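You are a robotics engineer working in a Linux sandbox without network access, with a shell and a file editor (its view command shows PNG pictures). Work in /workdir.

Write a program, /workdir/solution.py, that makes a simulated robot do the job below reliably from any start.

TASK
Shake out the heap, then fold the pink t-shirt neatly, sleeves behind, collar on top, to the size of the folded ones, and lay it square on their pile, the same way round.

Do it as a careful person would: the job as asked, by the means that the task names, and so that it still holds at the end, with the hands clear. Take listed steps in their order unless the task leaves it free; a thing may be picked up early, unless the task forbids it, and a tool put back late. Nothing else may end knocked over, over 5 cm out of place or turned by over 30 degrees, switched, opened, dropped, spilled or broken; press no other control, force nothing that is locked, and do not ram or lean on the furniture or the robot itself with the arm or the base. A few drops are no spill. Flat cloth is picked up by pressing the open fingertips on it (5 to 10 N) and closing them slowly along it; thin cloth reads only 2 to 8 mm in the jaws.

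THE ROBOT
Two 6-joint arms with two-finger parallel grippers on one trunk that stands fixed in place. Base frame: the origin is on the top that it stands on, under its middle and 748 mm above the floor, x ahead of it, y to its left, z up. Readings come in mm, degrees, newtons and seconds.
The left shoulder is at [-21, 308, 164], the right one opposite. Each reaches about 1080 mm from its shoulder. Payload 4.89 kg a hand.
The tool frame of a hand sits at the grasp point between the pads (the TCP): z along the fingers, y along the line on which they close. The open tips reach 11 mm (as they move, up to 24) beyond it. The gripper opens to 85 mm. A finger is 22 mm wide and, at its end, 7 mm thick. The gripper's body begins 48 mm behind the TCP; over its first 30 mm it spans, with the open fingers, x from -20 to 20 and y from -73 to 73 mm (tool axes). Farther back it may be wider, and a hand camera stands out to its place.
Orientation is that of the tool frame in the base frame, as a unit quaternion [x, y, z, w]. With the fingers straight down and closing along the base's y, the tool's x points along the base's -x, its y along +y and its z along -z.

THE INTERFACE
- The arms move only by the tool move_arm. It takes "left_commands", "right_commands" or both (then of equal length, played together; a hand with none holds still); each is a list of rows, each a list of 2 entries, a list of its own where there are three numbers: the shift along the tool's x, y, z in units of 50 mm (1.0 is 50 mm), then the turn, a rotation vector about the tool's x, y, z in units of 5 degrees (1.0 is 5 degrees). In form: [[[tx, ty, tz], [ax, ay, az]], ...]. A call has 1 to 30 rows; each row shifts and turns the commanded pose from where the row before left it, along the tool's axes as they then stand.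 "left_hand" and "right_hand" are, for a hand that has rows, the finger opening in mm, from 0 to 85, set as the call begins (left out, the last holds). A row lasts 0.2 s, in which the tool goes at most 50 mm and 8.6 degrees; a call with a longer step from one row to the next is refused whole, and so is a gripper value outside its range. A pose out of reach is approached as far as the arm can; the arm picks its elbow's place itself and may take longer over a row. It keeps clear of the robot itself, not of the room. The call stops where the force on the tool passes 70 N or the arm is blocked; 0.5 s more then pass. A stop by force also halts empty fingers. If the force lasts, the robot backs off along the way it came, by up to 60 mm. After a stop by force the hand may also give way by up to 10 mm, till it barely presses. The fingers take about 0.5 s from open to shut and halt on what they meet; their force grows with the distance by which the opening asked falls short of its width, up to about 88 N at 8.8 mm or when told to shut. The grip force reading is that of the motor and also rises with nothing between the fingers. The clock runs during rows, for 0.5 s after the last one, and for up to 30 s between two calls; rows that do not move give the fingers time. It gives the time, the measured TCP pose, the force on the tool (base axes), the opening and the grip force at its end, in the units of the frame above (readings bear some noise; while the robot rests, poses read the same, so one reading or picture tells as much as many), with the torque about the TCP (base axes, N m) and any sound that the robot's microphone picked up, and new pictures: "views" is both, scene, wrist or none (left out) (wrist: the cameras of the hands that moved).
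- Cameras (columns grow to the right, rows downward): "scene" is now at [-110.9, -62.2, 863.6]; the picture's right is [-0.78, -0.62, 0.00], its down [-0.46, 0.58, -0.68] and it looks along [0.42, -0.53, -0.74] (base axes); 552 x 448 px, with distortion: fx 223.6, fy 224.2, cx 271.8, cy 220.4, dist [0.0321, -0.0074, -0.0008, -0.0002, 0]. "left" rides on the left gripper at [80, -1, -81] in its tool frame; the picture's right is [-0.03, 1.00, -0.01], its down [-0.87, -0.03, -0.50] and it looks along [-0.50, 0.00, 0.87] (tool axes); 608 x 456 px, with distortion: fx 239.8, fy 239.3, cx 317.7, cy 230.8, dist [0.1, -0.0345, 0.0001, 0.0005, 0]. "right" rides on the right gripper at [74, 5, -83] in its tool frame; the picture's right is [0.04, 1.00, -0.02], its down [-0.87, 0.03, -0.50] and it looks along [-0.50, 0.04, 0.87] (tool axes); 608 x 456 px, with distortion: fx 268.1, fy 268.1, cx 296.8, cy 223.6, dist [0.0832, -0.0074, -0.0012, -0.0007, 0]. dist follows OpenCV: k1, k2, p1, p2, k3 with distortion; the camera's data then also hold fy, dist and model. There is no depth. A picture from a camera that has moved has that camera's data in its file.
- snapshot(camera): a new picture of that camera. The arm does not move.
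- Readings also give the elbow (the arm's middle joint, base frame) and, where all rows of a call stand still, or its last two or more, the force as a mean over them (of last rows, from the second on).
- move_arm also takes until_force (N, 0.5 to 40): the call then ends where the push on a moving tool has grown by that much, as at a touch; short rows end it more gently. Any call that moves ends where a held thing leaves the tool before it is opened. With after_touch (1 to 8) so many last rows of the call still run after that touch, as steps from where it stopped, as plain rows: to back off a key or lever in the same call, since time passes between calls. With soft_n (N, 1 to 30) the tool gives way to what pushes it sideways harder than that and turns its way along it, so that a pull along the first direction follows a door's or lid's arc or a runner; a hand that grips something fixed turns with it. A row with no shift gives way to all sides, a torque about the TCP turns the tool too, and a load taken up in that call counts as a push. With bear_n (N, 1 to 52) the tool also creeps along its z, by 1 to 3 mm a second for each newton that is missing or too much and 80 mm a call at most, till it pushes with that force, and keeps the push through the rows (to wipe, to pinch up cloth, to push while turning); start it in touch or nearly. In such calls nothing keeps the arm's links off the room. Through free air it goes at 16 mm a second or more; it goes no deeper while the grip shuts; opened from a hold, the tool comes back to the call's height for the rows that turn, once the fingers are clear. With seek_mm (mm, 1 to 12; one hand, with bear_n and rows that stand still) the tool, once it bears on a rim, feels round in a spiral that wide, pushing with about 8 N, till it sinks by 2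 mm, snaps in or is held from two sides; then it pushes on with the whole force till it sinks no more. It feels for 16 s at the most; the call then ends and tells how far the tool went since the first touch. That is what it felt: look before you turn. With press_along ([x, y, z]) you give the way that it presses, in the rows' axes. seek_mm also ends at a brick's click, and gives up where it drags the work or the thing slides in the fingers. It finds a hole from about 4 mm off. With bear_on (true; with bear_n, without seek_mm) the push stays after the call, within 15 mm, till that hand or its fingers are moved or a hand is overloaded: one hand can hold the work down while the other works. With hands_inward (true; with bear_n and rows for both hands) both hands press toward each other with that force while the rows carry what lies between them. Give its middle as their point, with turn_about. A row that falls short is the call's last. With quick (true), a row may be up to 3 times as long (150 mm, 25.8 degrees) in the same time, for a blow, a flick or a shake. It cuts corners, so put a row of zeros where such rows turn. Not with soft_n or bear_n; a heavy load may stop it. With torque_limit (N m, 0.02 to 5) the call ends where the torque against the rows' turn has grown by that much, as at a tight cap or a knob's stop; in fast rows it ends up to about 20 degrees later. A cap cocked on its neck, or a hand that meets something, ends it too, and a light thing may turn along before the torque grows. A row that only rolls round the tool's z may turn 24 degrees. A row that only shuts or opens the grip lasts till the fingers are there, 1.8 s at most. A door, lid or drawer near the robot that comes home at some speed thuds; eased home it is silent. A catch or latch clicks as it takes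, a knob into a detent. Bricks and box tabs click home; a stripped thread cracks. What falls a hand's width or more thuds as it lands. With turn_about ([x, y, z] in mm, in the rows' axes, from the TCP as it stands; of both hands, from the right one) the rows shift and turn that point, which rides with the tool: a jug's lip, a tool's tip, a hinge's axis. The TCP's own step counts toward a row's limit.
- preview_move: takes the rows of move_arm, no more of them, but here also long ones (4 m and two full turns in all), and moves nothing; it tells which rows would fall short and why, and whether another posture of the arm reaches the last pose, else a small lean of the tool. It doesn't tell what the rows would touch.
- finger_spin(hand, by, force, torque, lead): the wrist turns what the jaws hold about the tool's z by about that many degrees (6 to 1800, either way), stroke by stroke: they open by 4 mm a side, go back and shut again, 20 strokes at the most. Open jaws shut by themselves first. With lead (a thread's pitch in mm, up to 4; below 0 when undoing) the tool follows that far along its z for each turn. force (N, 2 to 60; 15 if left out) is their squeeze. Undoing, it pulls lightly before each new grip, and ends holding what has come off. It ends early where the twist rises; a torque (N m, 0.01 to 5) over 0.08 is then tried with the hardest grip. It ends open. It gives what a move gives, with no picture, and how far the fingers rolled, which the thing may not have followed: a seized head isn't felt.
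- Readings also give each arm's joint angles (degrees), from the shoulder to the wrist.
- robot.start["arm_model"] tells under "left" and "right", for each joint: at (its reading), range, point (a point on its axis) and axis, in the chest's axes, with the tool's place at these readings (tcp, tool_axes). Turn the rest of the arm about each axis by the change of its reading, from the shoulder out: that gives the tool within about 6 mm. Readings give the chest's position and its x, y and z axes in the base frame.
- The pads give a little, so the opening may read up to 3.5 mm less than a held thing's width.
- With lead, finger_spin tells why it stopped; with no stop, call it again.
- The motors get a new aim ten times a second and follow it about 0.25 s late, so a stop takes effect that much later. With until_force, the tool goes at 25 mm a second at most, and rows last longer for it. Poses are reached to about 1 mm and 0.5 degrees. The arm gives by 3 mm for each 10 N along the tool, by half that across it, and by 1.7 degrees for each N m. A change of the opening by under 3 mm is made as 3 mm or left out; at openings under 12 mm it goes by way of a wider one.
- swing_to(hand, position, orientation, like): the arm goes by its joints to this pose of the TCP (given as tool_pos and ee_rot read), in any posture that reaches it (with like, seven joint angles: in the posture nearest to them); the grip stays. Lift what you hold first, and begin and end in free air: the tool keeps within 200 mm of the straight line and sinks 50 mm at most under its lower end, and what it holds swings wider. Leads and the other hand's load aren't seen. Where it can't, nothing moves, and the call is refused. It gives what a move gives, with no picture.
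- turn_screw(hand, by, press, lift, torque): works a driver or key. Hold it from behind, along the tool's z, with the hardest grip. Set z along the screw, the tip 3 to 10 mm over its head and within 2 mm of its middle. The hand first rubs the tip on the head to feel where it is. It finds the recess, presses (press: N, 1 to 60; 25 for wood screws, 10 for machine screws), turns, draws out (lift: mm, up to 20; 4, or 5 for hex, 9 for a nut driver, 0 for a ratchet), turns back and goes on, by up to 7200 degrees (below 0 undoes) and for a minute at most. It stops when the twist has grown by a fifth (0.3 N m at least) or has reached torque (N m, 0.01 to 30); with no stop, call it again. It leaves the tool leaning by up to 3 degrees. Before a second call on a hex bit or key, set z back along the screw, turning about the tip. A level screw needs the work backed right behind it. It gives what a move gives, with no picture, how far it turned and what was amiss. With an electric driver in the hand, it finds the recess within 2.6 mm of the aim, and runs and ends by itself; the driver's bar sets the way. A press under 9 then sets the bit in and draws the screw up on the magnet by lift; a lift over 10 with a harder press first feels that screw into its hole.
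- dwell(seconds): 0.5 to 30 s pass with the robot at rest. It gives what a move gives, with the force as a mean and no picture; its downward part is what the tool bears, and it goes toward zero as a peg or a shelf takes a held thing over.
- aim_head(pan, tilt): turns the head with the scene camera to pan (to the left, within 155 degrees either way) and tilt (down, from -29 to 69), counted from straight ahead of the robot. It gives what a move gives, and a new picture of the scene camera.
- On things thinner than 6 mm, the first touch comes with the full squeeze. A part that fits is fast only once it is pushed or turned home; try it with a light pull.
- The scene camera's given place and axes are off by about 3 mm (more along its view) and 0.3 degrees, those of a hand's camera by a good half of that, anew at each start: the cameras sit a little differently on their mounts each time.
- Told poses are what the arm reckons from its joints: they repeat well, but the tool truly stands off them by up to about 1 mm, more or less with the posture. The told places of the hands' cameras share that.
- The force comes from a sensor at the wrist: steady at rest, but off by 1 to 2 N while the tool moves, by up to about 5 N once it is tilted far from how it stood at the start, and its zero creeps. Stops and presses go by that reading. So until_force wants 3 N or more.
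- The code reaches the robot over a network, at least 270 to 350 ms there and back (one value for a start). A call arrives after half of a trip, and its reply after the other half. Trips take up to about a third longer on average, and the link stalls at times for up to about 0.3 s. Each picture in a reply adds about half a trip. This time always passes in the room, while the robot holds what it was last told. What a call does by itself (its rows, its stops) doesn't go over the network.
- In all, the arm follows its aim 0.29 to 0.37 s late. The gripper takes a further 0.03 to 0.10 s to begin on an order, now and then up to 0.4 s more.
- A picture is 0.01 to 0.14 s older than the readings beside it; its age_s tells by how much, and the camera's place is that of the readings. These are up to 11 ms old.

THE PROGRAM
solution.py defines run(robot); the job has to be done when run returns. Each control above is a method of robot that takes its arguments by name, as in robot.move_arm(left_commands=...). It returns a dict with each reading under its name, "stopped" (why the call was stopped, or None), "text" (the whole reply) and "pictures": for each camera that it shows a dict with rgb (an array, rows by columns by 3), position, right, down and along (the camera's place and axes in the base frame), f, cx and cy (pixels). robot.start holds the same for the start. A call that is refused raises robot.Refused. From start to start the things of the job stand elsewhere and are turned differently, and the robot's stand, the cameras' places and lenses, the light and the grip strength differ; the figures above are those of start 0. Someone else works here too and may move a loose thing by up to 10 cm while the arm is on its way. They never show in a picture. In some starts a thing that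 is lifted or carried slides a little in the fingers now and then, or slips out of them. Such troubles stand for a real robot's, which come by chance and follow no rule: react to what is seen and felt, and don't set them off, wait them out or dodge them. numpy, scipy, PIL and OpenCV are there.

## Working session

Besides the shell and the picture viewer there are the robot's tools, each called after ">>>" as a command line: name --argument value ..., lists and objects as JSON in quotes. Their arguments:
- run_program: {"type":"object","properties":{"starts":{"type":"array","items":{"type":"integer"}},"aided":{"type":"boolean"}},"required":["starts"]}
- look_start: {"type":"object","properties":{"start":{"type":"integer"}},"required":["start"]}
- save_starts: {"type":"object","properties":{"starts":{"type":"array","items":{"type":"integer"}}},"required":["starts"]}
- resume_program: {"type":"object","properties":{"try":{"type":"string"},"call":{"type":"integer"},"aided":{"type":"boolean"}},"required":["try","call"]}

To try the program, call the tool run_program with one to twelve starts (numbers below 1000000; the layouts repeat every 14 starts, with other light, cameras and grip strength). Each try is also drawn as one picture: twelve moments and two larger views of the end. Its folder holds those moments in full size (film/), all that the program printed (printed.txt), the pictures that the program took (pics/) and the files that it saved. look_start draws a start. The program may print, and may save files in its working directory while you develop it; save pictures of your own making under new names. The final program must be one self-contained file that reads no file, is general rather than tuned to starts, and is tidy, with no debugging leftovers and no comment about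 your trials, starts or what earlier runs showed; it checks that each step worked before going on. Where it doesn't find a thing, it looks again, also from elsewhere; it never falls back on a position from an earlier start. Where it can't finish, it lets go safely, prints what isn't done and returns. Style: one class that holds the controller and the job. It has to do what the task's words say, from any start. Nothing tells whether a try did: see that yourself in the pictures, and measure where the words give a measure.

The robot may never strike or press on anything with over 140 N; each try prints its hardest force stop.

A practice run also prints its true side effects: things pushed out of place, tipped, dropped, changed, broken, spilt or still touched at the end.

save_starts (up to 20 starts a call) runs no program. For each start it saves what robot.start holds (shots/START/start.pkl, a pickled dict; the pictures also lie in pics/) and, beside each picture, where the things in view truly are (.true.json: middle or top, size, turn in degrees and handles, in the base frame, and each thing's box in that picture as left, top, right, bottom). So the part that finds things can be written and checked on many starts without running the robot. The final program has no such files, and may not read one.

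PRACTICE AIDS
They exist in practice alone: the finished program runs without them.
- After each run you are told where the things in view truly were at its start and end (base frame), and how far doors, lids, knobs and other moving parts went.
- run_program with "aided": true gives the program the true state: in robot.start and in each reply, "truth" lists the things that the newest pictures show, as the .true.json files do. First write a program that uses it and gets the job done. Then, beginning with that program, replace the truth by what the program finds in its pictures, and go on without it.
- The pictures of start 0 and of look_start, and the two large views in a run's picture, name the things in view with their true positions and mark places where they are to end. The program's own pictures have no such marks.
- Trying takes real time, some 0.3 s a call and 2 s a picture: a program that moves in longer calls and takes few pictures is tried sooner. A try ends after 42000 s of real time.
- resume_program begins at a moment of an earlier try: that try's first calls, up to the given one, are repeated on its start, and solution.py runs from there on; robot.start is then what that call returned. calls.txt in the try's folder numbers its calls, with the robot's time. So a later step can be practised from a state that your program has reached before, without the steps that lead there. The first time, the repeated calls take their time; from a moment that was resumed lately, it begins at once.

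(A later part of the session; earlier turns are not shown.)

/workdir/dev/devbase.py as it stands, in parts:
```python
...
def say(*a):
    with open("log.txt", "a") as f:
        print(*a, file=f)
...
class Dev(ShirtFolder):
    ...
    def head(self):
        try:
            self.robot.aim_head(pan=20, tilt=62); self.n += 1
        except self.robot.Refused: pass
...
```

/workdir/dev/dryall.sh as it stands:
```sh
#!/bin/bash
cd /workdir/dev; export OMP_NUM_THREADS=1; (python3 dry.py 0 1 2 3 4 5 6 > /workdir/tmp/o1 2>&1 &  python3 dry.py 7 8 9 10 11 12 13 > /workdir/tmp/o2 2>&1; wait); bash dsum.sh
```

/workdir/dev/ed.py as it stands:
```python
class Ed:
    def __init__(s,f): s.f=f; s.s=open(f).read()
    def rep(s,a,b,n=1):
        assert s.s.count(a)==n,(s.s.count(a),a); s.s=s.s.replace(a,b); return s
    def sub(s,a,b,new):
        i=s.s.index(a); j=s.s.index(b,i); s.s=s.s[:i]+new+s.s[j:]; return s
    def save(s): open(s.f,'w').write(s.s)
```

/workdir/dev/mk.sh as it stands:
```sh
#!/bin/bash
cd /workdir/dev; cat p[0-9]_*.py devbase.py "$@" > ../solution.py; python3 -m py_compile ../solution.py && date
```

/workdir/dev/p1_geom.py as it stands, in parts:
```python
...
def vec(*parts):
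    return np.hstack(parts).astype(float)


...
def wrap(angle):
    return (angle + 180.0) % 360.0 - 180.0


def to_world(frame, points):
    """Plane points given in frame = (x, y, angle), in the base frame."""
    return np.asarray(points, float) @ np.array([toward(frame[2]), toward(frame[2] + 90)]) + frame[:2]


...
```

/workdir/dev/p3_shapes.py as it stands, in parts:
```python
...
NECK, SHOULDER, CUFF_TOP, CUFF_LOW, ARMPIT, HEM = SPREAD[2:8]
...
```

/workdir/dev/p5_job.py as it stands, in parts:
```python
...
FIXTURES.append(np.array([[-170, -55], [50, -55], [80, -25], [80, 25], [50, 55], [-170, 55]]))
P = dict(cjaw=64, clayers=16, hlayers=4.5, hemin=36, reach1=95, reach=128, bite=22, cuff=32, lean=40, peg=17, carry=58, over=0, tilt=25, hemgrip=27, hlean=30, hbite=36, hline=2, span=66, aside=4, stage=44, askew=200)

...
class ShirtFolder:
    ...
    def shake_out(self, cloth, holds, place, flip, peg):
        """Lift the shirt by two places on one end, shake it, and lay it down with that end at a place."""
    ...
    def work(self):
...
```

```bash
cd /workdir/dev && sed -n 331,642p p5_job.py
```

```text
    def pinch(self, paths, cloth, jaw=JAW):
        """Pinch the cloth where the paths begin. A pinch that catches nothing draws the cloth nearer and is repeated."""
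        self.travel({hand: path[0] for hand, path in paths.items()}, opening=OPEN, views="wrist")
        self.note("hover", cloth=cloth, paths=paths)
        if not (cloth["confirmed"] or self.still_there(cloth)):
            raise Moved()
        spots = {hand: path[1] for hand, path in paths.items()}
        for _ in range(3):
            self.move({hand: [spot + vec(0, 0, 18, 0, 0, 0), spot] for hand, spot in spots.items()},
                      step=vec(40, 7), opening=jaw)
            self.press(spots)
            # Closing fingers grow longer, so wide ones close in two goes.
            for opening in (P["stage"], 0) if jaw > P["stage"] + 8 else (0,):
                self.move({hand: [self.pose(hand)] for hand in spots}, opening=opening, bear_n=PRESS)
            spots = {hand: spot for hand, spot in spots.items() if not self.holds(hand)}
            if not spots:
                return
            self.move({hand: [self.pose(hand) + vec(0, 0, 50, 0, 0, 0)] for hand in spots})
            self.move({hand: [self.pose(hand)] for hand in spots}, opening=jaw)
        raise Mishap("a pinch caught no cloth")

    def carry(self, paths, first, last, **options):
        """Follow a stretch of the paths, and make sure that the cloth came along."""
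        self.move({hand: path[first:last] for hand, path in paths.items()}, **options)
        if not all(self.holds(hand) for hand in paths):
            raise Mishap("the cloth slipped from the fingers")

    def let_go(self, paths):
        self.move({hand: [self.pose(hand), self.pose(hand), *path[-2:]] for hand, path in paths.items()},
                  step=25.0, opening=AJAR)

    def trail(self, cloth, grip, stops, jaw=JAW):
        """Pinch the cloth with the right hand, draw it through these places and let go."""
        path = grip + [vec(stop, grip[1][3:]) for stop in stops]
        paths = self.plan([path + self.parting(path[-1], unit((stops[-1] - stops[-2])[:2]))])
        self.pinch(paths, cloth, jaw)
        self.carry(paths, 2, -2, step=35.0)
        self.let_go(paths)
        self.shirt, self.collar = to_world(self.place, [HEM[0] / 2, 0]), None

    def runway(self):
        """Places through which a hanging shirt is laid down at full length on the free part of the table."""
        return [vec(to_world(self.place, [x, 0]), self.floor + height)
                for x, height in ((-300, 540), (-420, 500), (-290, 330), (-50, 60), (80, 14))]

    def put_down(self):
        """Trail what the hands still hold up onto the free part of the table, and let go."""
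        shut = {hand: self.pose(hand) for hand in HANDS if self.reading[f"{hand}_finger_gap"] < 15}
        held = [pose[:3] for hand, pose in shut.items() if self.holds(hand) and pose[2] > self.floor + 35]
        if held:
            anchor = np.mean(held, axis=0)
            stops = [vec(anchor[:2], 430), vec(to_world(self.place, [-380, 0]), 430), vec(self.place[:2], self.floor + 30)]
            with contextlib.suppress(Mishap):
                self.move({hand: [self.ease(hand, vec(pose[:3] + stop - anchor, pose[3], 0, 0)) for stop in stops]
                           for hand, pose in shut.items()}, step=30.0)
        with contextlib.suppress(Mishap):
            self.move({hand: [self.pose(hand)] * 3 + [self.rise(hand, 150)] for hand in HANDS}, opening=JAW)

    # ------------------------------------------------------------ spreading

    def draw_out(self, cloth):
        """Pull the heap along the table by the corner that sticks out of it farthest."""
        ring = cloth["outline"]
        spokes = ring - cloth["middle"]
        point, outward = edge_at(ring, np.argmax(np.linalg.norm(spokes, axis=1) + 0.3 * spokes @ toward(30)))
        above, on = self.grip_poses(point, heading(outward), 37)
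        pull = to_world(self.table, vec(-230, to_frame(self.table, point)[1] + 520)) - on[:2]
        outset = 156 * toward(heading(pull) - np.clip(wrap(heading(pull) - heading(point - cloth["middle"])) - 55, 0, 20))
        self.travel({"left": LEFT_ASIDE})
        self.trail(cloth, [above, on], on[:3] + [vec(outset, 70), vec(0.88 * pull, 70), vec(pull, 14)])
        self.shirt = on[:2] + pull - 230 * unit(pull)

    def free_edge(self, cloth):
        """The points of the cloth's outline that a hand can get at."""
        ring = cloth["outline"]
        clearance = ndimage.map_coordinates(self.clearance(), ((ring - MAP_ORIGIN) / CELL).T, order=0)
        local = to_frame(self.table, ring)
        free = (clearance > 50) & (local[:, 0] < -DOOR_ROOM) & (local[:, 1] > 30)
        free &= distance.cdist(ring, [foot[:2] for foot in ARM_FOOT.values()]).min(axis=1) > 240
        if free.sum() < 20:
            raise GiveUp("the shirt lies where the hands can't get at it")
        return ring[free]

    def hang(self, cloth):
        """Let the shirt hang from its left end and lay it down; what hung lowest then lies farthest to the left."""
        ring, points = cloth["outline"], self.free_edge(cloth)
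        point, outward = edge_at(ring, nearest(ring, points[np.argmin(points @ toward(self.place[2]))]))
        self.travel({"left": LEFT_ASIDE})
        self.trail(cloth, self.grip_poses(point, heading(outward), 32), [vec(point, 250)] + self.runway())

    def shake_out(self, cloth, holds, place, flip, peg):
        """Lift the shirt by two places on one end, shake it, and lay it down with that end at a place."""
        mirror, liftings, layings = vec(1, -1 if flip else 1), [], []
        lopsided = (holds[0][2] + holds[1][2])[1] * mirror[1]
        slack = max(np.linalg.norm(holds[0][2] - holds[1][2]) - np.linalg.norm(holds[0][0] - holds[1][0]), 0) / 2 + 6
        for point, facing, spot in holds:
            above, on = self.grip_poses(point, facing, peg)
            liftings.append([above, on, above + vec(-60 * toward(facing), 134, 0, 0, 0)])
            x, y = spot * mirror - [peg / 2, 0]
            y += 2 * np.sign(y)
            laying = [vec(to_world(place, [x - back, y - aside * lopsided]), self.floor + height, place[2] + 90 + 180 * flip, 0, 0)
                      for back, aside, height in ((210, 0.5, min(525 + x, 490)), (450, 0.6, 435 + x),
                                                  (360, 0.9, 358 + x), (130, 1, 53), (0, 0, 14))]
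            sagging = laying[0] - vec(slack * np.sign(y) * toward(place[2] + 90), 0, 0, 0, 0)
            layings.append([sagging] + laying + self.parting(laying[-1], toward(place[2])))
        paths = self.plan(*joined(liftings, layings))
        self.pinch(paths, cloth)
        self.carry(paths, 2, -7)
        # The hands part until the edge between them is straight, and keep that distance.
        self.carry(paths, -7, -6, step=5.0, until_force=5)
        if self.reading["stopped"]:
            for hand, path in paths.items():
                path[-7:, :2] += self.pose(hand)[:2] - path[-7, :2] + 3 * unit(path[-8, :2] - path[-7, :2])
        dips = vec(1, 1, 0, 0, 1, 1, 0, 0)[:, None] * vec(0, 0, 80, 0, 0, 0)
        self.carry({hand: path[-7] - dips for hand, path in paths.items()}, 0, None, step=140.0, quick=True)
        self.carry(paths, -6, -2, step=35.0)
        self.let_go(paths)
        self.shirt, self.collar = to_world(place, [HEM[0] / 2, 0]), place

    def shake_by_tips(self, cloth):
        holds = far_holds(cloth["outline"], self.free_edge(cloth), self.place[2])
        if np.linalg.norm(holds[0][0] - holds[1][0]) < 250:
            raise NoWay("the shirt is too bunched up for two hands")
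        self.shake_out(cloth, holds, self.place, False, JAW / 2)
        self.collar = None

    def shake_by_hem(self, cloth, neck, face_up):
        """Shake the shirt by its hem; it is turned over if that is needed and the arms can swing so far."""
        swing = abs(wrap(self.place[2] + 180 * face_up - neck[2]))
        foot = vec(to_world(self.place, [HEM[0], 0]), self.place[2] + 180)
        self.shake_out(cloth, hem_holds(cloth["outline"], neck), foot, face_up != (swing > 120), 22)
        self.collar = self.place

    def shake_by_shoulders(self, cloth, neck, face_up, wide):
        """Shake the shirt by its shoulders and lay it on its face; after a far swing, square to the robot."""
        place = self.place
        if abs(wrap(place[2] + 180 * face_up - neck[2])) > P["askew"]:
            place = vec(to_world(place, [HEM[0] / 2, 0]) + [0, HEM[0] / 2], -90)
        holds = shoulder_holds(cloth["outline"], neck, *((P["reach"], -25) if wide else (P["reach1"], 0)))
        self.shake_out(cloth, holds, place, face_up, P["peg"])

    def find_neck(self, ring):
        """The frame of the shirt's neck, if its outline shows it."""
        misfit, frame = find_sleeve(ring)
        if misfit > 4.5 and self.collar is not None:
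            misfit, frame = find_collar(ring, self.collar)
        self.note("sleeve", misfit=misfit, frame=frame)
        return frame if misfit <= 4.5 else None

    def spread(self):
        """Shake the shirt out until it lies flat on its face: by the shoulders, and by the hem where that is not enough."""
        openers = itertools.cycle([self.hang] * 2 + [self.shake_by_tips] * 2)
        lays = 0  # how often in a row it has been laid down by a known end
        for attempt in range(24):
            cloth = self.look()
            ring, face_up = cloth["outline"], cloth["print"] > 600
            try:
                if 0 < lays < 9 and cloth["area"] > 100000 and not face_up:
                    self.collar, body, sleeves = judge_spread(ring, self.collar[2])
                    self.note("flat", frame=self.collar, flaw=body, sleeves=sleeves)
                    flat = body < 2 + 2 * lays
                    if flat and sleeves < 9 * lays and abs(wrap(self.collar[2] - self.place[2])) < 12:
                        return
                    if flat or lays % 3:
                        self.shake_by_shoulders(cloth, self.collar, False, wide=True)
                    else:
                        self.shake_by_hem(cloth, self.collar, False)
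                elif lays < 5 and (neck := self.find_neck(ring)) is not None:
                    laid = self.collar is not None and abs(wrap(neck[2] - self.place[2])) < 90
                    self.shake_by_shoulders(cloth, neck, face_up or not laid, wide=False)
                elif attempt and not lays and (hem := find_hem(ring))[0] < 11.5:
                    self.note("hem", misfit=hem[0])
                    self.shake_by_hem(cloth, hem[1], face_up)
                else:
                    heaped = attempt == 0 and cloth["area"] < 50000 and cloth["middle"][1] < -150
                    (self.draw_out if heaped else next(openers))(cloth)
            except NoWay:
                self.hang(cloth)
            lays = 0 if self.collar is None else lays + 1
        raise GiveUp("the shirt would not lie flat")

    # ------------------------------------------------------------ folding

    def fold(self, cloth, grips, line, inward, height, lean, thickness=2.0):
        """Carry two places on the cloth's edge, each with its bite, over a line given by a point and the way across."""
        paths, jaw = [], max(JAW, grips[0][1] + 6)
        for point, bite in grips:
            cramped = max(to_frame(self.table, point + (bite - jaw / 2) * inward)[0] + DOOR_ROOM, 0)
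            above, on = self.grip_poses(point - cramped * toward(self.table[2]), heading(-inward), bite, thickness, jaw)
            arm = (line - on[:2]) @ inward
            arc = ((0.34, 0.45 * arm, 0.2), (0.9, 0.75 * arm, 0.5), (1.6, 0.45 * arm, 0.85), (2, 0, 1))
            path = [above, on] + [vec(on[:4] + vec(share * arm * inward, max(rise, height), 0), tilt * lean * inward)
                                  for share, rise, tilt in arc]
            paths.append(path + self.parting(path[-1], inward))
        paths = self.plan(paths)
        self.pinch(paths, cloth, jaw)
        self.carry(paths, 2, -2, step=30.0)
        self.let_go(paths)

    def fold_side(self, side):
        """Fold one side in, with its sleeve: first the left one as the shirt lies, then the right."""
        cloth, angle = self.look(), self.collar[2]
        width, stations = self.pile_size()[1], np.arange(50, 200, 10)
        frame = settle(cloth["outline"], angle, stations, turn=False)
        local = to_frame(frame, cloth["outline"]) * [1, side]
        # Pinching draws the shirt toward the hands, and the line with it.
        line = width / 2 + 10 if side > 0 else np.median(sides_at(local, stations)[1]) + width + 10
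        x, sleeve = local[np.argmax(local @ [-1, 1]), 0] + P["hemgrip"], local[local[:, 0] > 300]
        grips = [(sleeve[np.argmax(sleeve[:, 1])], P["cuff"]), (vec(x, sides_at(local, [x + 8])[0]), P["bite"])]
        self.fold(cloth, [(to_world(frame, point * [1, side]), bite) for point, bite in grips],
                  to_world(frame, [0, side * line]), -side * toward(angle + 90), 16, P["lean"])
        edge = sides_at(to_frame(frame, self.look()["outline"]) * [1, side], np.arange(20, 390, 60))
        self.note("side", line=line, edge=edge[0], width=edge[0] - edge[1])
        if np.ptp(edge[0]) > 24 or abs(np.median(edge[0]) - line) > 25:
            raise Mishap("a side did not fold in straight")

    def fold_in_half(self):
        """Lay the collar end over onto the hem."""
        cloth = self.look()
        ring = cloth["outline"]
        frame = settle(ring, self.collar[2], np.arange(40, 380, 10))
        grips = [(ring[nearest(ring, to_world(frame, [-HEM[0] - 10, y]))], P["hbite"]) for y in (P["span"], -P["span"])]
        length = np.mean([to_frame(frame, point)[0] for point, _ in grips])
        self.note("strip", frame=frame, length=length)
        self.fold(cloth, grips, to_world(frame, [length / 2 + P["hline"], 0]), -toward(frame[2]), 24, P["hlean"], P["hlayers"])
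        self.collar, self.shirt = vec(frame[:2], wrap(frame[2] + 180)), to_world(frame, [length / 4, 0])
        self.look(12)

    def stack(self):
        """Lift the folded shirt by the corners of its open end and drape it on the pile."""
        self.measure_pile()
        cloth = self.look(12)
        ring = hull(cloth["outline"])
        packet, pile = settle(ring, self.collar[2], np.arange(30, 170, 10)), self.pile["frame"]
        local, back, liftings, layings = to_frame(packet, ring), -toward(packet[2]), [], []
        start = -(self.pile_size()[0] + local[:, 0].max()) / 2
        self.note("packet", frame=packet, length=local[:, 0].max(), sides=sides_at(local, np.arange(20, 200, 40)))
        fault = judge_folded(cloth, packet, self.pile_size() + [0, 8])[1]
        if fault:
            raise Mishap(f"the folded shirt was {fault}")
        for y in (P["span"], -P["span"]):
            length = local[np.abs(local[:, 1] - y) < 10, 0].max()
            hang = length - 0.75 * P["carry"]
            above, on = self.grip_poses(to_world(packet, [length, y]), packet[2], P["carry"], P["clayers"], P["cjaw"])
            held = vec(to_world(packet, [hang + 15, y]), on[2:4], 0, 0)
            liftings.append([above, on, held + vec(0.3 * hang * back, 0.6 * hang, 0, 0, 0), held + vec(0.7 * hang * back, hang + 100, 0, 0, 0)])
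            drape = [vec(to_world(pile, [start + hang * s * (1.3 - 0.3 * s) + P["over"] * (1 - s), y - P["aside"]]),
                         self.pile["z"] + 16 + hang * (1 - s) * (1 + 0.3 * s), on[3] + pile[2] - packet[2], s * P["tilt"] * toward(pile[2]))
                     for s in np.linspace(0, 1, 8)]
            layings.append([drape[0] + vec(0, 0, 55, 0, 0, 0), *drape, *self.parting(drape[-1], toward(pile[2]))])
        paths = self.plan(*joined(liftings, layings))
        self.pinch(paths, cloth, P["cjaw"])
        if self.setbacks < 3 and min(self.reading[f"{hand}_finger_gap"] for hand in HANDS) < 4.5:
            raise Mishap("a pinch did not catch all the layers")
        self.carry(paths, 2, 4, step=30.0)
        self.carry(paths, 4, -10, step=25.0)
        self.carry(paths, -10, -6, step=20.0)
        self.carry(paths, -6, -2, step=20.0)
        self.let_go(paths)

    def inspect(self):
        """Make sure that the shirt lies neatly on the pile; the hands end clear of it."""
        self.travel({"left": vec(350, 250, 430, -90, 0, 0), "right": vec(350, -50, 430, 90, 0, 0)})
        cloth, goal = self.pink_on_pile(), self.pile_box()
        if cloth is None:
            raise Mishap("the shirt did not stay on the pile")
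        box, fault = judge_folded(cloth, self.pile["frame"], goal[1] - goal[0])
        self.note("final", off=box - goal, fault=fault)
        if fault or np.abs(box - goal).max() > 22:
            raise Mishap(f"on the pile, the shirt was {fault or 'out of line'}")

    def clear_pile(self):
        """Lift the pink shirt off the pile again, by a shallow pinch where it covers the pile well."""
        cloth = self.pink_on_pile()
        if cloth is None:
            return
        covered = MAP[morph(cloth["mask"] & self.pile_mask(), cv2.MORPH_ERODE, 28)]
        if len(covered) == 0:
            return
        on = vec(covered[nearest(covered, self.shirt)], self.pile["z"] + 30, 90, 0, 0)
        self.trail(dict(cloth, confirmed=True), [on + vec(0, 0, 90, 0, 0, 0), on], [on[:3] + [60, 0, 190]] + self.runway(), AJAR)

    # ------------------------------------------------------------ the whole job

    def work(self):
        steps = [("shaken out", self.spread), ("folded on one side", lambda: self.fold_side(1)),
                 ("folded on the other", lambda: self.fold_side(-1)), ("folded in half", self.fold_in_half),
                 ("laid on the pile", self.stack), ("found to lie square on it", self.inspect)]
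        done = moves = 0
        try:
            self.survey()
            while done < len(steps):
                try:
                    steps[done][1]()
                    done += 1
                except Moved:
                    moves += 1
                    if moves > 12:
                        raise GiveUp("the shirt keeps being moved") from None
                except Mishap as mishap:
                    self.note("MISHAP", what=str(mishap))
                    self.setbacks += 1
                    if self.setbacks > 5:
                        raise
                    self.put_down()
                    if steps[done][1] in (self.stack, self.inspect):
                        self.clear_pile()
                    done = 0
        except (Mishap, GiveUp) as reason:
            self.put_down()
            print(f"Not done ({reason}). The pink t-shirt is not: " + ", ".join(name for name, _ in steps[done:]) + ".")
```

```bash
cd /workdir/dev && cat devbase.py x10.py fake.py dry.py dsum.sh sm.py
```

```text
import time, pickle, traceback
np.set_printoptions(precision=1, suppress=True, linewidth=200)
def say(*a):
    with open("log.txt", "a") as f:
        print(*a, file=f)
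def short(v):
    if isinstance(v, dict): return {k: short(x) for k, x in v.items() if k not in ("mask", "outline", "paths", "seen")}
    if isinstance(v, (list, tuple)): return [short(x) for x in v]
    if isinstance(v, np.ndarray): return (v.round(2).tolist() if np.abs(np.nan_to_num(v)).max(initial=0) < 3 else np.nan_to_num(v).round(0).astype(int).tolist()) if v.size < 25 else f"<{len(v)}>"
    if isinstance(v, (float, np.floating)): return round(float(v), 2)
    if isinstance(v, np.generic): return v.item()
    return v
class Dev(ShirtFolder):
    n = 0
    t0 = time.time()
    def send(self, **order):
        hs = [h for h in HANDS if h + "_commands" in order]
        if any(self.holds(h) for h in hs) and not any(k in order for k in ("bear_n", "quick", "left_hand", "right_hand")): order["views"] = "wrist"
        before = self.reading
        try:
            ShirtFolder.send(self, **order)
        finally:
            self.n += self.reading is not before
            r = self.reading
            say(f"[{self.n} t={r['time_s']:.1f} real={time.time()-self.t0:.0f}] rows={len(order[hs[0]+'_commands'])}", {k: v for k, v in order.items() if "commands" not in k}, "STOP " + r["stopped"] if r["stopped"] else "")
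            for h in hs:
                say("    ", h, self.pose(h).round(0).astype(int).tolist(), "F", r[h + "_contact_force"], "gap", r[h + "_finger_gap"], r[h + "_finger_force"], "j", np.round(r[h + "_joint angles"]).astype(int).tolist())
            for line in r["text"].split("\n"):
                if line and not line.startswith(("time_s", "left_", "right_", "left joints allow", "right joints allow", "chest", "head pan")): say("     TEXT", line[:300])
            for t in r.get("truth", []) or []:
                f = lambda v: np.round(v).astype(int).tolist()
                if "pink" in t["name"]:
                    say("      T c", f(t["centre"]), "own", f(t.get("own_corners", [])), "neck", f(t.get("neck", [])), "open", t.get("lies_open"), "top", t["top_z"])
    def note(self, tag, **kw):
        say(f"NOTE {self.n} {tag}", short(kw))
        pics = self.pictures() if self.reading.get("pictures") else []
        state = {k: v for k, v in self.__dict__.items() if k not in ("robot", "reading")}
        if tag in ("look", "hover", "final", "pile"):
            pickle.dump({"kw": kw, "pics": pics, "state": state, "truth": self.reading.get("truth")}, open(f"n{self.n:03d}_{tag}.pkl", "wb"))
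    def view_pile(self):
        pics = ShirtFolder.view_pile(self)
        state = {k: v for k, v in self.__dict__.items() if k not in ("robot", "reading")}
        pickle.dump({"kw": {}, "pics": pics, "state": state, "truth": self.reading.get("truth")}, open(f"n{self.n:03d}_view.pkl", "wb"))
        return pics
    def head(self):
        try:
            self.robot.aim_head(pan=20, tilt=62); self.n += 1
        except self.robot.Refused: pass
    def layout(self):
        tab = [(209,167,-10),(202,227,2),(213,265,40),(278,110,-29),(207,206,-4),(200,259,42),(301,35,-1),(205,223,5),(179,198,84),(219,214,2),(211,183,8),(122,197,5),(149,161,-10),(279,261,34)]
        return int(np.argmin(np.abs((np.array(tab) - self.pile["frame"]) * [1, 1, 2]).sum(1)))
    def still_there(self, cloth):
        ok = ShirtFolder.still_there(self, cloth)
        if not ok: self.note("MOVED")
        return ok
import sys
class Test(Dev):
    fault = None
    count = 0
    def survey(self):
        Dev.survey(self)
        k = self.layout()
        P.update({0: dict(reach=140), 1: dict(reach=155), 3: dict(reach=170), 6: dict(reach=140), 7: dict(reach=155, cjaw=70, carry=64), 8: dict(reach=185),
                  11: dict(reach=125, cjaw=70, carry=64), 2: dict(), 4: dict(reach=140), 5: dict(reach=155), 9: dict(reach=140), 10: dict(reach=155), 12: {}, 13: {}}[k])
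        self.fault = {2: ("shake_out", 6, 2, ["left"]), 4: ("stack", 8, 1, ["right"]), 5: ("stack", 4, 1, HANDS), 9: ("inspect",), 10: ("shake_out", 7, 1, HANDS)}.get(k)
        say("LAYOUT", k, P)
    def carry(self, paths, first, last, **options):
        if self.fault and self.fault[:2] == (sys._getframe(1).f_code.co_name, first):
            self.count += 1
            if self.count == self.fault[2]:
                hands, self.fault = self.fault[3], None
                self.note("FORCED")
                self.move({h: [self.pose(h)] * 5 for h in hands}, opening=40)
                self.move({h: [self.pose(h)] for h in hands}, opening=0)
        Dev.carry(self, paths, first, last, **options)
    def inspect(self):
        Dev.inspect(self)
        if self.fault == ("inspect",):
            self.fault = None
            raise Mishap("forced")
    def send(self, **order):
        if time.time() - self.t0 > 9000: raise RuntimeError("out of time")
        Dev.send(self, **order)
def run(robot):
    j = Test(robot)
    j.head()
    try:
        j.work()
    except Exception:
        say(traceback.format_exc())
"""A kinematic stand-in for the robot, to catch crashes and bad rows offline."""
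from v import *
class Fake:
    class Refused(Exception): pass
    def __init__(s, k=1):
        s.start = pickle.load(open(f'/workdir/shots/{k}/start.pkl', 'rb')); s.r = dict(s.start); s.t = 0; s.job = None
    def move_arm(s, **o):
        r = dict(s.r)
        hs = [h for h in HANDS if h + '_commands' in o]
        st = {h: [np.array(r[h + '_tool_pos'], float), Rotation.from_quat(r[h + '_ee_rot'])] for h in HANDS}
        worst = 0; g = 1e9
        for i in range(len(o[hs[0] + '_commands'])):
            sp = []
            for h in HANDS:
                if h in hs:
                    t, a = o[h + '_commands'][i]; q = 3 if o.get('quick') else 1
                    assert np.linalg.norm(t) <= q and np.linalg.norm(a) * 5 <= 8.6 * q, (t, a)
                    st[h][0] = st[h][0] + st[h][1].apply(np.array(t) * 50); st[h][1] = st[h][1] * Rotation.from_rotvec(np.array(a) * 5, degrees=True)
                r[h + '_tool_pos'] = st[h][0].tolist(); r[h + '_ee_rot'] = st[h][1].as_quat().tolist()
                s.job.reading = r; p = s.job.pose(h); sh = arm_shape(h, p)
                if sh is not None: r[h + '_joint angles'] = np.insert(sh[0], 2, 0).tolist()
                w, b = s.job.strain(h, p); sp.append(b)
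                if w > worst: worst, at = w, (h, p, sh and sh[0])
            g = min(g, gap(*sp))
        for h in hs:
            if h + '_hand' in o: r[h + '_finger_gap'] = max(o[h + '_hand'], 3)
        for h in hs: r[h + '_contact_force'] = [0, 0, o.get('bear_n', 0)]
        if worst > 1 or g < 28: print('   WARN', sys._getframe(3).f_code.co_name, sys._getframe(4).f_code.co_name, round(worst), round(g), at if worst else '')
        r['stopped'] = None; s.r = r
        return r
def job(k):
    class J(ShirtFolder):
        def note(s, tag, **kw):
            if tag == 'plan': 
                print('   plan', sys._getframe(2).f_code.co_name, f"{kw['cost']:.0f}/{kw['trouble'] or 0:.0f}")
                if os.environ.get('V') and kw['paths']: print(np.hstack(list(kw['paths'].values())).round().astype(int))
            elif tag == 'place': print('   place', kw)
    f = Fake(k); j = J(f); f.job = j
    c = f'/workdir/tmp/layout{k}.pkl'
    if os.path.exists(c):
        j.table, j.pile, heap = pickle.load(open(c, 'rb')); return j, heap
    d = f'/workdir/runs/004_start{k}' if 0 < k < 13 else f'/workdir/runs/008_start{k}'
    Pp = [load(sorted(glob.glob(f'{d}/pics/00[12]_{h}.png'))[0]) for h in HANDS]
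    j.table = find_table(Pp, -4); j.pile = find_pile(Pp[:1], 24, j.top(), vec(1, 1))
    heap = j.pink_in(Pp); pickle.dump((j.table, j.pile, heap), open(c, 'wb'))
    return j, heap
from fake import *
import v as V
def cl(frame, poly, **kw):
    ring = resample(to_world(frame, poly), CELL); return dict(dict(outline=ring, middle=ring.mean(0), whole=True, area=1.3e5, print=0, mask=fill(ring), confirmed=True), **kw)
box = lambda a, b, c, d: np.array([[a, c], [b, c], [b, d], [a, d]], float)
P.update(eval(os.environ.get('PP', '{}')))
for k in map(int, sys.argv[1:]):
    t0 = time.time()
    j, heap = job(k); heap['confirmed'] = True; now = [heap]
    j.pink_in = lambda *a: now[0]
    lg = j.let_go
    def let_go(p):
        lg(p)
        if len(now) > 1: now.pop(0)
    j.let_go = let_go
    j.pictures = lambda: []; j.still_there = lambda c: True; j.measure_pile = lambda: j.view_pile() == []
    j.place = f = j.choose_place(); print('start', k, j.pile['frame'], f); j.shirt = heap['middle']
    try:
        if not os.environ.get('END'):
            j.travel(dict(zip(HANDS, LOOKOUTS[0])))
            j.feel_table(heap); j.floor = -4; j.view_pile()
            j.look(); j.draw_out(heap); m = j.shirt; j.look()
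            fr = vec(m + [-110, 100], 150); now[0] = cl(f, SPREAD)
            j.shake_out(heap, [(to_world(fr, p), 150, vec(*p)) for p in ((-35, 130), (-18, -92))], f, True, 17); j.look()
            j.shake_by_shoulders(now[0], f, False, True); j.look()
            j.shake_by_shoulders(now[0], f, True, False); j.look()
            j.shake_by_shoulders(cl(j.collar, SPREAD), j.collar, False, True); j.look()
            j.shake_by_hem(now[0], f, False); j.look(); j.hang(now[0]); j.look(); j.shake_by_tips(cl(f, np.array([[80, 0], [-200, 60], [-420, 0], [-200, -60.]]))); j.collar = f
            now[0] = cl(f, SPREAD * [1, 0.96])
            now.append(cl(f, np.minimum(SPREAD, [999, 88]) + [0, 13])); j.fold_side(1)
            now.append(cl(f, box(-430, -7, -83, 93))); j.fold_side(-1)
        else:
            j.collar = f; now[0] = cl(f, box(-430, -7, -83, 93)); j.shirt = now[0]['middle']; j.look()
        now.append(cl(vec(to_world(f, [-430, 5]), f[2] + 180), FOLDED, print=3000)); j.fold_in_half()
        j.stack(); j.pink_on_pile = lambda: (j.view_pile(), cl(j.pile['frame'], FOLDED))[1]; j.inspect(); j.clear_pile()
    except Mishap as e:
        import traceback; print('   MISHAP', e, [f.name for f in traceback.extract_tb(e.__traceback__)])
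    print('  time', round(time.time() - t0))
cat /workdir/tmp/o1 /workdir/tmp/o2 | sed "s/('[a-z]*',.*//; s/ plan//; s/start \([0-9]*\) \[[^]]*\]/start \1/; s/shake_out/sh/; s/WARN/W/; s/time.*//" | tr -s ' ' | tr '\n' ';' | sed 's/start/\nstart/g' | cut -c1-420
"""sm.py glob: short summary of notes, pinches and troubles"""
import sys,glob,re
for f in sorted(glob.glob(f'/workdir/runs/{sys.argv[1]}/log.txt'),key=lambda f:(f.split('_start')[0],int(re.search(r'start(\d+)',f).group(1)))):
    L=open(f).read().split('\n'); out=[]; inf=float('inf'); nan=float('nan')
    for i,l in enumerate(L):
        m=re.match(r'\[(\d+) t=([\d.]+)',l); n=re.match(r'NOTE (\d+) (\w+) (.*)',l)
        if m:
            if "_hand': 0" in l:
                g=[re.search(r'(left|right) .* gap ([\d.]+) ([\d.]+)',x) for x in L[i+1:i+3]]
                out.append(f"{m.group(1)}:"+','.join(x.group(2) for x in g if x))
            if 'STOP' in l: out.append('TAUT' if 'as was asked' in l else m.group(1)+':'+l[l.index('STOP'):][:100])
        elif n:
            d=eval(n.group(3)); t=n.group(2)
            if t=='flat': out.append(f"F{d['flaw']:.0f}/{d.get('sleeves',0):.0f}")
            elif t=='sleeve': out.append(f"S{d['misfit']:.1f}")
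            elif t in('strip','packet'): out.append(f"{t}{d['length']:.0f}")
            elif t=='plan' and d['cost']>400: out.append(f"plan{d['cost']:.0f}")
            elif t not in ('plan','look','hover','pile','side'): out.append(f"[{t} {n.group(3)[:110]}]")
        elif 'stops so far' in l or 'TEXT stopped in' in l: pass
        elif 'TEXT' in l or re.match(r'\S*(Error|Mishap|GiveUp|Moved)',l): out.append('<'+l.strip().replace('out of reach, approached as far as the arm can','OOR').replace('<run_path>.','')[:90]+'>')
    print(f.split('/')[-2],' '.join(out))
```

```bash
cd /workdir/dev && python3 - <<'E'
from ed import Ed
e=Ed('p5_job.py')
e.rep('''        """Shake the shirt by its shoulders and lay it on its face; after a far swing, square to the robot."""
        place = self.place
        if abs(wrap(place[2] + 180 * face_up - neck[2])) > P["askew"]:
            place = vec(to_world(place, [HEM[0] / 2, 0]) + [0, HEM[0] / 2], -90)
''','''        """Shake the shirt by its shoulders and lay it on its face."""
''').rep('self.shake_out(cloth, holds, place, face_up, P["peg"])','self.shake_out(cloth, holds, self.place, face_up, P["peg"])').rep(', askew=200','').rep(' hemin=36,','').save()
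Ed('fake.py').rep("max(o[h + '_hand'], 3)","max(o[h + '_hand'], 6)").save()
E
time END=1 ./dryall.sh
```

```text
start 0 [ 330. -220. -108.]; fold 92/7; stack 192/7; trail 10/0; ;
start 1 [ 340. -220. -105.]; fold 94/7; stack 400/9; trail 10/0; ;
start 2 [ 320. -220. -111.]; fold 95/6; stack 419/10; trail 22/0; ;
start 3 [ 350. -260. -114.]; fold 97/8; stack 165/6; trail 15/0; ;
start 4 [ 330. -230. -105.]; fold 95/8; stack 381/31; W carry stack 3 40 ; trail 10/0; ;
start 5 [ 340. -200. -108.]; fold 95/6; stack 388/10; trail 30/0; ;
start 6 [ 380. -320. -108.]; fold 254/9; stack 134/2; trail 10/0; ;
start 7 [ 340. -230. -105.]; fold 92/8; stack 367/41; W carry stack 3 39 ; trail 10/0; ;
start 8 [ 390. -290. -105.]; fold 137/9; stack 191/7; trail 10/0; ;
start 9 [ 330. -220. -108.]; fold 92/7; stack 311/13; trail 10/0; ;
start 10 [ 340. -240. -105.]; fold 96/8; stack 184/7; trail 10/0; ;
start 11 [ 300. -240. -96.]; fold 244/95; W pinch fold 3 15 ; W press pinch 3 27 ; W pinch fold 3 27 ; W carry fold 2 42 ; stack 496/29; W carry stack 2 32 ; trail 19/0; ;
start 12 [ 320. -240. -102.]; fold 98/8; stack 404/75; W carry stack 7 40 ; trail 19/0; ;
start 13 [ 310. -220. -120.]; fold 88/5; stack 207/9; trail 39/0; ;
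real	0m56.047s
user	1m43.227s
sys	0m7.424s
```

```bash
cd /workdir/dev && cat > x11.py <<'E'
class Test(Dev):
    def send(self, **order):
        if time.time() - self.t0 > 9000: raise RuntimeError("out of time")
        Dev.send(self, **order)
def run(robot):
    j = Test(robot)
    j.head()
    try:
        j.work()
    except Exception:
        say(traceback.format_exc())
E
./mk.sh x11.py; mkdir -p old/r018; cp p?_*.py old/r018/
```

```text
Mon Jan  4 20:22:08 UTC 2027
```

>>> run_program --starts '[48,49,50,51,52,53,54,55,56,57,58,59]'

```text
start 48: the program ran to its end; ended at 356 s after 93 calls; force stops 0; side effects: none; picture: runs/018_start48/film.png
truly, at the start (base frame, mm): pink t-shirt middle [345.0, -441.0, 24.0], its own corners (two of the hem, then the upper outer ends) [[362.0, -518.0, -6.0], [343.0, -448.0, -6.0], [436.0, -377.0, -7.0], [278.0, -506.0, -7.0]], the middle of its top edge [355.0, -355.0, -3.0], 21% lying open; folded yellow t-shirt middle [197.0, 39.0, 22.0]
truly, at the end (base frame, mm): pink t-shirt middle [185.0, 41.0, 44.0], its own corners (two of the hem, then the upper outer ends) [[267.0, 66.0, 45.0], [268.0, 19.0, 42.0], [218.0, 86.0, 43.0], [191.0, 15.0, 43.0]], the middle of its top edge [292.0, 30.0, 34.0], 25% lying open; folded yellow t-shirt middle [197.0, 39.0, 21.0]; folded purple t-shirt middle [203.0, 33.0, 2.0]

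start 49: the program ran to its end; ended at 390 s after 105 calls; force stops 0; side effects: none; picture: runs/018_start49/film.png
truly, at the start (base frame, mm): pink t-shirt middle [423.0, -299.0, 26.0], its own corners (two of the hem, then the upper outer ends) [[422.0, -379.0, -5.0], [419.0, -306.0, -5.0], [524.0, -256.0, -5.0], [343.0, -349.0, -5.0]], the middle of its top edge [450.0, -217.0, -1.0], 21% lying open
truly, at the end (base frame, mm): pink t-shirt middle [87.0, 210.0, 47.0], its own corners (two of the hem, then the upper outer ends) [[170.0, 256.0, 39.0], [170.0, 194.0, 42.0], [117.0, 250.0, 59.0], [49.0, 261.0, 46.0]], the middle of its top edge [200.0, 221.0, 36.0], 26% lying open; folded yellow t-shirt middle [101.0, 212.0, 22.0]; folded purple t-shirt middle [108.0, 207.0, 3.0]

start 50: the program ran to its end; ended at 317 s after 89 calls; force stops 0; side effects: none; picture: runs/018_start50/film.png
truly, at the start (base frame, mm): pink t-shirt middle [303.0, -522.0, 27.0], its own corners (two of the hem, then the upper outer ends) [[319.0, -599.0, -4.0], [301.0, -529.0, -4.0], [394.0, -459.0, -4.0], [235.0, -587.0, -4.0]], the middle of its top edge [314.0, -435.0, 0.0], 20% lying open; folded yellow t-shirt middle [171.0, 92.0, 25.0]; folded purple t-shirt middle [177.0, 98.0, 5.0]
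truly, at the end (base frame, mm): pink t-shirt middle [162.0, 84.0, 48.0], its own corners (two of the hem, then the upper outer ends) [[140.0, 186.0, 44.0], [186.0, 161.0, 47.0], [159.0, 86.0, 45.0], [164.0, 63.0, 39.0]], the middle of its top edge [159.0, 180.0, 46.0], 24% lying open; folded yellow t-shirt middle [171.0, 93.0, 23.0]; folded purple t-shirt middle [177.0, 98.0, 4.0]

start 51: the program ran to its end; ended at 491 s after 141 calls; force stops 0; side effects: none; picture: runs/018_start51/film.png
truly, at the start (base frame, mm): pink t-shirt middle [326.0, -348.0, 22.0], its own corners (two of the hem, then the upper outer ends) [[357.0, -421.0, -8.0], [325.0, -355.0, -8.0], [402.0, -268.0, -9.0], [272.0, -426.0, -9.0]], the middle of its top edge [318.0, -261.0, -5.0], 21% lying open
truly, at the end (base frame, mm): pink t-shirt middle [100.0, 214.0, 43.0], its own corners (two of the hem, then the upper outer ends) [[177.0, 240.0, 36.0], [185.0, 166.0, 42.0], [97.0, 191.0, 38.0], [94.0, 271.0, 39.0]], the middle of its top edge [202.0, 207.0, 32.0], 25% lying open; folded yellow t-shirt middle [114.0, 210.0, 19.0]; folded purple t-shirt middle [120.0, 205.0, 0.0]

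start 52: the program ran to its end; ended at 345 s after 92 calls; force stops 0; side effects: none; picture: runs/018_start52/film.png
truly, at the start (base frame, mm): pink t-shirt middle [310.0, -321.0, 30.0], its own corners (two of the hem, then the upper outer ends) [[309.0, -400.0, 0.0], [306.0, -328.0, 0.0], [413.0, -279.0, 0.0], [230.0, -370.0, 0.0]], the middle of its top edge [339.0, -239.0, 4.0], 20% lying open
truly, at the end (base frame, mm): pink t-shirt middle [86.0, 170.0, 50.0], its own corners (two of the hem, then the upper outer ends) [[160.0, 206.0, 53.0], [179.0, 156.0, 50.0], [100.0, 190.0, 50.0], [16.0, 205.0, 60.0]], the middle of its top edge [186.0, 187.0, 40.0], 25% lying open; folded yellow t-shirt middle [103.0, 169.0, 27.0]; folded purple t-shirt middle [109.0, 164.0, 8.0]
truly, parts that move: dressing up chest lid turns from 0 (shut) to 88 (open) degrees: 15.6 at the start, 15.6 to 15.6 on the way, 15.6 at the end

start 53: the program ran to its end; ended at 326 s after 94 calls; force stops 0; side effects: none; picture: runs/018_start53/film.png
truly, at the start (base frame, mm): pink t-shirt middle [305.0, -324.0, 28.0], its own corners (two of the hem, then the upper outer ends) [[330.0, -399.0, -2.0], [303.0, -331.0, -2.0], [387.0, -250.0, -2.0], [245.0, -397.0, -2.0]], the middle of its top edge [305.0, -237.0, 2.0], 21% lying open
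truly, at the end (base frame, mm): pink t-shirt middle [-3.0, 190.0, 48.0], its own corners (two of the hem, then the upper outer ends) [[89.0, 225.0, 48.0], [78.0, 173.0, 48.0], [17.0, 239.0, 43.0], [-6.0, 189.0, 46.0]], the middle of its top edge [106.0, 190.0, 38.0], 26% lying open; folded yellow t-shirt middle [11.0, 183.0, 25.0]; folded purple t-shirt middle [17.0, 178.0, 6.0]

start 54: the program ran to its end; ended at 813 s after 222 calls; force stops 0; side effects: none; picture: runs/018_start54/film.png
truly, at the start (base frame, mm): pink t-shirt middle [273.0, -410.0, 22.0], its own corners (two of the hem, then the upper outer ends) [[268.0, -489.0, -8.0], [269.0, -417.0, -8.0], [377.0, -373.0, -8.0], [190.0, -455.0, -8.0]], the middle of its top edge [306.0, -330.0, -4.0], 21% lying open
truly, at the end (base frame, mm): pink t-shirt middle [33.0, 181.0, 43.0], its own corners (two of the hem, then the upper outer ends) [[131.0, 190.0, 31.0], [115.0, 138.0, 34.0], [33.0, 210.0, 52.0], [25.0, 173.0, 40.0]], the middle of its top edge [135.0, 178.0, 30.0], 26% lying open; folded yellow t-shirt middle [45.0, 178.0, 17.0]; folded purple t-shirt middle [49.0, 172.0, -1.0]

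start 55: the program ran to its end; ended at 834 s after 230 calls; force stops 0; side effects: none; picture: runs/018_start55/film.png
truly, at the start (base frame, mm): pink t-shirt middle [283.0, -414.0, 28.0], its own corners (two of the hem, then the upper outer ends) [[312.0, -488.0, -2.0], [282.0, -421.0, -2.0], [361.0, -336.0, -2.0], [227.0, -490.0, -2.0]], the middle of its top edge [278.0, -327.0, 2.0], 21% lying open; folded yellow t-shirt middle [192.0, 204.0, 26.0]; folded purple t-shirt middle [200.0, 203.0, 6.0]
truly, at the end (base frame, mm): pink t-shirt middle [185.0, 201.0, 48.0], its own corners (two of the hem, then the upper outer ends) [[240.0, 274.0, 48.0], [271.0, 231.0, 45.0], [182.0, 250.0, 57.0], [152.0, 236.0, 45.0]], the middle of its top edge [271.0, 254.0, 36.0], 25% lying open; folded yellow t-shirt middle [192.0, 204.0, 24.0]; folded purple t-shirt middle [200.0, 203.0, 5.0]

start 56: the program ran to its end; ended at 342 s after 95 calls; force stops 0; side effects: none; picture: runs/018_start56/film.png
truly, at the start (base frame, mm): pink t-shirt middle [313.0, -429.0, 23.0], its own corners (two of the hem, then the upper outer ends) [[319.0, -508.0, -7.0], [309.0, -435.0, -7.0], [410.0, -377.0, -7.0], [237.0, -485.0, -7.0]], the middle of its top edge [334.0, -344.0, -3.0], 20% lying open
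truly, at the end (base frame, mm): pink t-shirt middle [90.0, 188.0, 44.0], its own corners (two of the hem, then the upper outer ends) [[182.0, 200.0, 45.0], [172.0, 146.0, 48.0], [109.0, 209.0, 50.0], [87.0, 155.0, 40.0]], the middle of its top edge [194.0, 170.0, 39.0], 26% lying open; folded yellow t-shirt middle [103.0, 186.0, 20.0]; folded purple t-shirt middle [108.0, 179.0, 1.0]

start 57: the program ran to its end; ended at 378 s after 105 calls; force stops 0; side effects: none; picture: runs/018_start57/film.png
truly, at the start (base frame, mm): pink t-shirt middle [371.0, -324.0, 28.0], its own corners (two of the hem, then the upper outer ends) [[369.0, -403.0, -2.0], [366.0, -330.0, -2.0], [473.0, -282.0, -3.0], [289.0, -372.0, -3.0]], the middle of its top edge [400.0, -242.0, 1.0], 21% lying open
truly, at the end (base frame, mm): pink t-shirt middle [91.0, 225.0, 49.0], its own corners (two of the hem, then the upper outer ends) [[171.0, 264.0, 41.0], [188.0, 189.0, 37.0], [80.0, 173.0, 44.0], [80.0, 284.0, 50.0]], the middle of its top edge [186.0, 204.0, 40.0], 24% lying open; folded yellow t-shirt middle [96.0, 221.0, 24.0]; folded purple t-shirt middle [102.0, 215.0, 5.0]

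start 58: the program ran to its end; ended at 352 s after 96 calls; force stops 0; side effects: none; picture: runs/018_start58/film.png
truly, at the start (base frame, mm): pink t-shirt middle [406.0, -269.0, 28.0], its own corners (two of the hem, then the upper outer ends) [[429.0, -345.0, -2.0], [404.0, -276.0, -2.0], [491.0, -198.0, -3.0], [344.0, -340.0, -3.0]], the middle of its top edge [409.0, -182.0, 1.0], 21% lying open
truly, at the end (base frame, mm): pink t-shirt middle [131.0, 199.0, 48.0], its own corners (two of the hem, then the upper outer ends) [[191.0, 272.0, 47.0], [211.0, 227.0, 49.0], [128.0, 260.0, 41.0], [95.0, 221.0, 43.0]], the middle of its top edge [205.0, 271.0, 42.0], 25% lying open; folded yellow t-shirt middle [136.0, 199.0, 24.0]; folded purple t-shirt middle [144.0, 198.0, 5.0]

start 59: the program ran to its end; ended at 494 s after 134 calls; force stops 0; side effects: none; picture: runs/018_start59/film.png
truly, at the start (base frame, mm): pink t-shirt middle [396.0, -392.0, 25.0], its own corners (two of the hem, then the upper outer ends) [[393.0, -472.0, -5.0], [391.0, -399.0, -5.0], [498.0, -352.0, -6.0], [314.0, -440.0, -6.0]], the middle of its top edge [426.0, -311.0, -2.0], 20% lying open; folded yellow t-shirt middle [183.0, 161.0, 23.0]; folded purple t-shirt middle [186.0, 153.0, 3.0]
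truly, at the end (base frame, mm): pink t-shirt middle [169.0, 168.0, 45.0], its own corners (two of the hem, then the upper outer ends) [[262.0, 137.0, 44.0], [234.0, 108.0, 52.0], [142.0, 119.0, 42.0], [177.0, 216.0, 42.0]], the middle of its top edge [266.0, 124.0, 37.0], 25% lying open; folded yellow t-shirt middle [184.0, 161.0, 22.0]; folded purple t-shirt middle [186.0, 153.0, 3.0]
```

```bash
cd /workdir/dev; python3 sm.py '018_*' | cut -c1-900; COLS=4 python3 fv.py '018_*'; cat fv.py
```

```text
018_start48 S17.6 15:3.2 S2.7 22:2.4,1.6 F3/25 33:1.6,1.6 F17/29 44:1.6,1.6 F5/13 54:1.9,2.4 63:1.6,1.9 strip426 70:2.4,4.1 packet223 83:4.9,6.8 [final {'off': [[-6, -1], [-2, -2]], 'fault': ''}]
018_start49 S18.1 16:2.1 S3.1 24:3.5,2.1 Finf/14 35:2.1,2.4 Finf/14 46:2.1,2.4 Finf/24 57:2.1,1.8 F-4/6 68:2.1,2.1 76:2.1,2.8 strip422 83:4.5,5.2 packet226 96:5.2,5.9 [final {'off': [[-10, -2], [8, -7]], 'fault': ''}]
018_start50 S18.9 17:3.8 S2.8 25:2.4,2.4 F15/21 36:1.8,2.1 F-0/15 46:2.4,2.8 54:2.4,3.1 strip415 61:3.1,3.8 packet205 80:9.1,7.7 [final {'off': [[12, 1], [0, 10]], 'fault': ''}]
018_start51 S17.8 18:2.0 S2.8 26:1.5,2.0 F12/35 37:1.5,2.4 F50/78 47:2.0,1.5 F23/47 58:2.0,1.5 F4/44 69:2.4,1.5 Finf/32 80:2.0,2.0 F25/16 91:1.5,2.0 F11/31 102:2.0,2.8 110:2.8,2.8 strip415 117:3.6,3.2 packet215 132:8.4,6.4 [final {'off': [[2, -12], [-5, 7]], 'fault': ''}]
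018_start52 S18.7 15:2.8 S3.1 23:2.4,1.8 F14/23 34:1.8,2.1 F14/25 45:1.8,2.4 F5/21 55:2.1,2.1 62:2.1,2.4 strip416 70:2.8,2.8 packet204 83:4.9,6.6 [final {'off': [[-3, -12], [-2, 6]], 'fault': ''}]
018_start53 S18.5 16:2.9 S2.6 24:2.3,2.3 F27/27 34:2.3,2.0 F14/6 44:2.9,2.3 F-2/-2 55:2.9,3.2 63:2.3,2.9 strip424 71:5.2,4.0 packet220 plan457 84:8.8,7.2 <TEXT right hand OOR: row 4 (row 4: the arm would meet the robot's body; short by 4.0 mm an> [final {'off': [[-5, 2], [-2, 10]], 'fault': ''}]
018_start54 S18.1 16:3.2 S3.2 24:2.0,1.6 F12/19 34:1.6,2.0 F19/4 44:2.0,2.0 F12/0 55:2.0,2.0 F-1/6 65:2.0,2.3 73:2.0,2.3 strip424 81:3.6,4.0 packet204 94:6.8,7.2 [final {'off': [[11, -4], [7, 0]], 'fault': 'not square'}] [MISHAP {'what': 'on the pile, the shirt was not square'}] 115:3.6 S7.9 124:2.0 S8.0 133:3.2 S10.8 141:2.3,2.9 S3.4 151:2.0,1.6 S1.1 162:1.6,1.6 F2/42 174:1.6,1.6 F1/2 184:2.0,2.3 192:2.0,2.0 strip419 200:3.2,3.2 packet207 plan526 213:7.5,6.8 [final {'off': [[5, -8], [0, -1]], 'fault': ''}]
018_start55 S17.9 16:3.1 S2.4 23:2.9,2.1 F24/33 33:2.1,2.1 F14/31 44:2.1,2.1 F5/26 55:2.9,3.1 63:2.1,2.3 strip420 71:2.3,3.6 packet218 86:6.8,6.5 [final {'off': [[6, -15], [6, -4]], 'fault': 'not showing its collar in the middle'}] [MISHAP {'what': 'on the pile, the shirt was not showing its collar in the middle'}] 109:2.3 S9.1 118:2.3 S7.6 127:2.9 S8.3 136:3.1,3.6 S7.3 [hem {'misfit': 10.13}] 147:2.1,2.3 Finf/109 158:1.6,2.1 TAUT <TEXT left hand OOR: row 3 (row 3: the arm would meet the other arm; short by 11.0 mm and 0> <TEXT left hand OOR: row 2 (row 2: the arm would meet the other arm; short by 18.0 mm and 0> [MISHAP {'what': 'an arm could not reach'}] S2.5 171:2.1,2.3 F-2/13 181:2.1,2.1 F-5/8 191:2.1,2.3 199:2.1,2.9 strip421 207:3.1,6.0 packet219 221:8.1,5.7 [final {'off': [[2,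 1], [-3, -5]], 'fault': ''}]
018_start56 S19.8 16:4.0 S2.8 24:2.4,2.4 F-0/12 35:2.9,2.0 F15/15 46:2.4,2.0 F0/11 57:2.4,2.4 65:2.4,3.3 strip422 72:5.9,3.5 packet210 85:9.7,7.9 [final {'off': [[-3, -3], [3, -1]], 'fault': ''}]
018_start57 S17.5 17:2.8 S2.8 25:1.6,2.0 F17/22 36:2.4,2.0 Finf/13 47:2.0,2.0 Finf/8 58:2.0,2.0 F-5/34 68:2.0,3.6 76:2.4,3.6 strip419 83:3.2,6.0 packet216 plan442 96:7.2,7.6 [final {'off': [[8, -1], [2, 7]], 'fault': ''}]
018_start58 S19.0 16:3.2 S2.5 24:2.8,2.4 F17/39 35:2.8,2.0 F7/20 46:2.0,2.0 F2/6 57:2.4,2.8 65:2.4,2.8 strip421 73:6.0,3.6 packet211 plan401 87:7.6,7.6 [final {'off': [[5, 2], [4, -2]], 'fault': ''}]
018_start59 S19.6 15:3.6 S2.7 23:2.2,2.2 F25/45 34:2.9,2.5 F9/33 44:2.2,2.2 F28/17 54:2.9,2.2 TAUT F17/33 64:2.5,1.4 Finf/28 75:2.9,2.5 F44/53 85:2.5,3.2 F-1/41 95:2.5,2.5 103:2.5,3.6 strip420 111:4.7,4.0 packet217 124:7.9,6.1 [final {'off': [[-3, 4], [-3, -5]], 'fault': ''}]
"""fv.py run...: last pile view with the pile's outline"""
from v import *
ims=[]
mm=float(os.environ.get('MM',0.9))
for a in sys.argv[1:]:
  for r in sorted(glob.glob(f'/workdir/runs/{a}')):
    fs=sorted(glob.glob(r+'/n*view.pkl'))
    if not fs: continue
    d=pickle.load(open(fs[-1],'rb')); s=d['state']; p=s['pile']
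    if int(os.path.basename(fs[-1])[1:4])<int(os.environ.get('MIN',20)): continue
    m=to_world(p['frame'],[-110,0])
    c=Canvas(d['pics'][int(os.environ.get('K',0))],s['floor']+float(os.environ.get('Z',50)),x=(m[0]-200*mm,m[0]+200*mm),y=(m[1]-200*mm,m[1]+200*mm),mm=mm)
    c.line(to_world(p['frame'],FOLDED*p['size']))
    for t in d['truth'] or []:
        if 'pink' in t['name']:
            for i,q in enumerate(t.get('own_corners',[])): c.dot(q,(255,255,0),str(i),2)
    c.text(r.split('/')[-1]); ims.append(c)
mont(ims,int(os.environ.get('COLS',3)))
```

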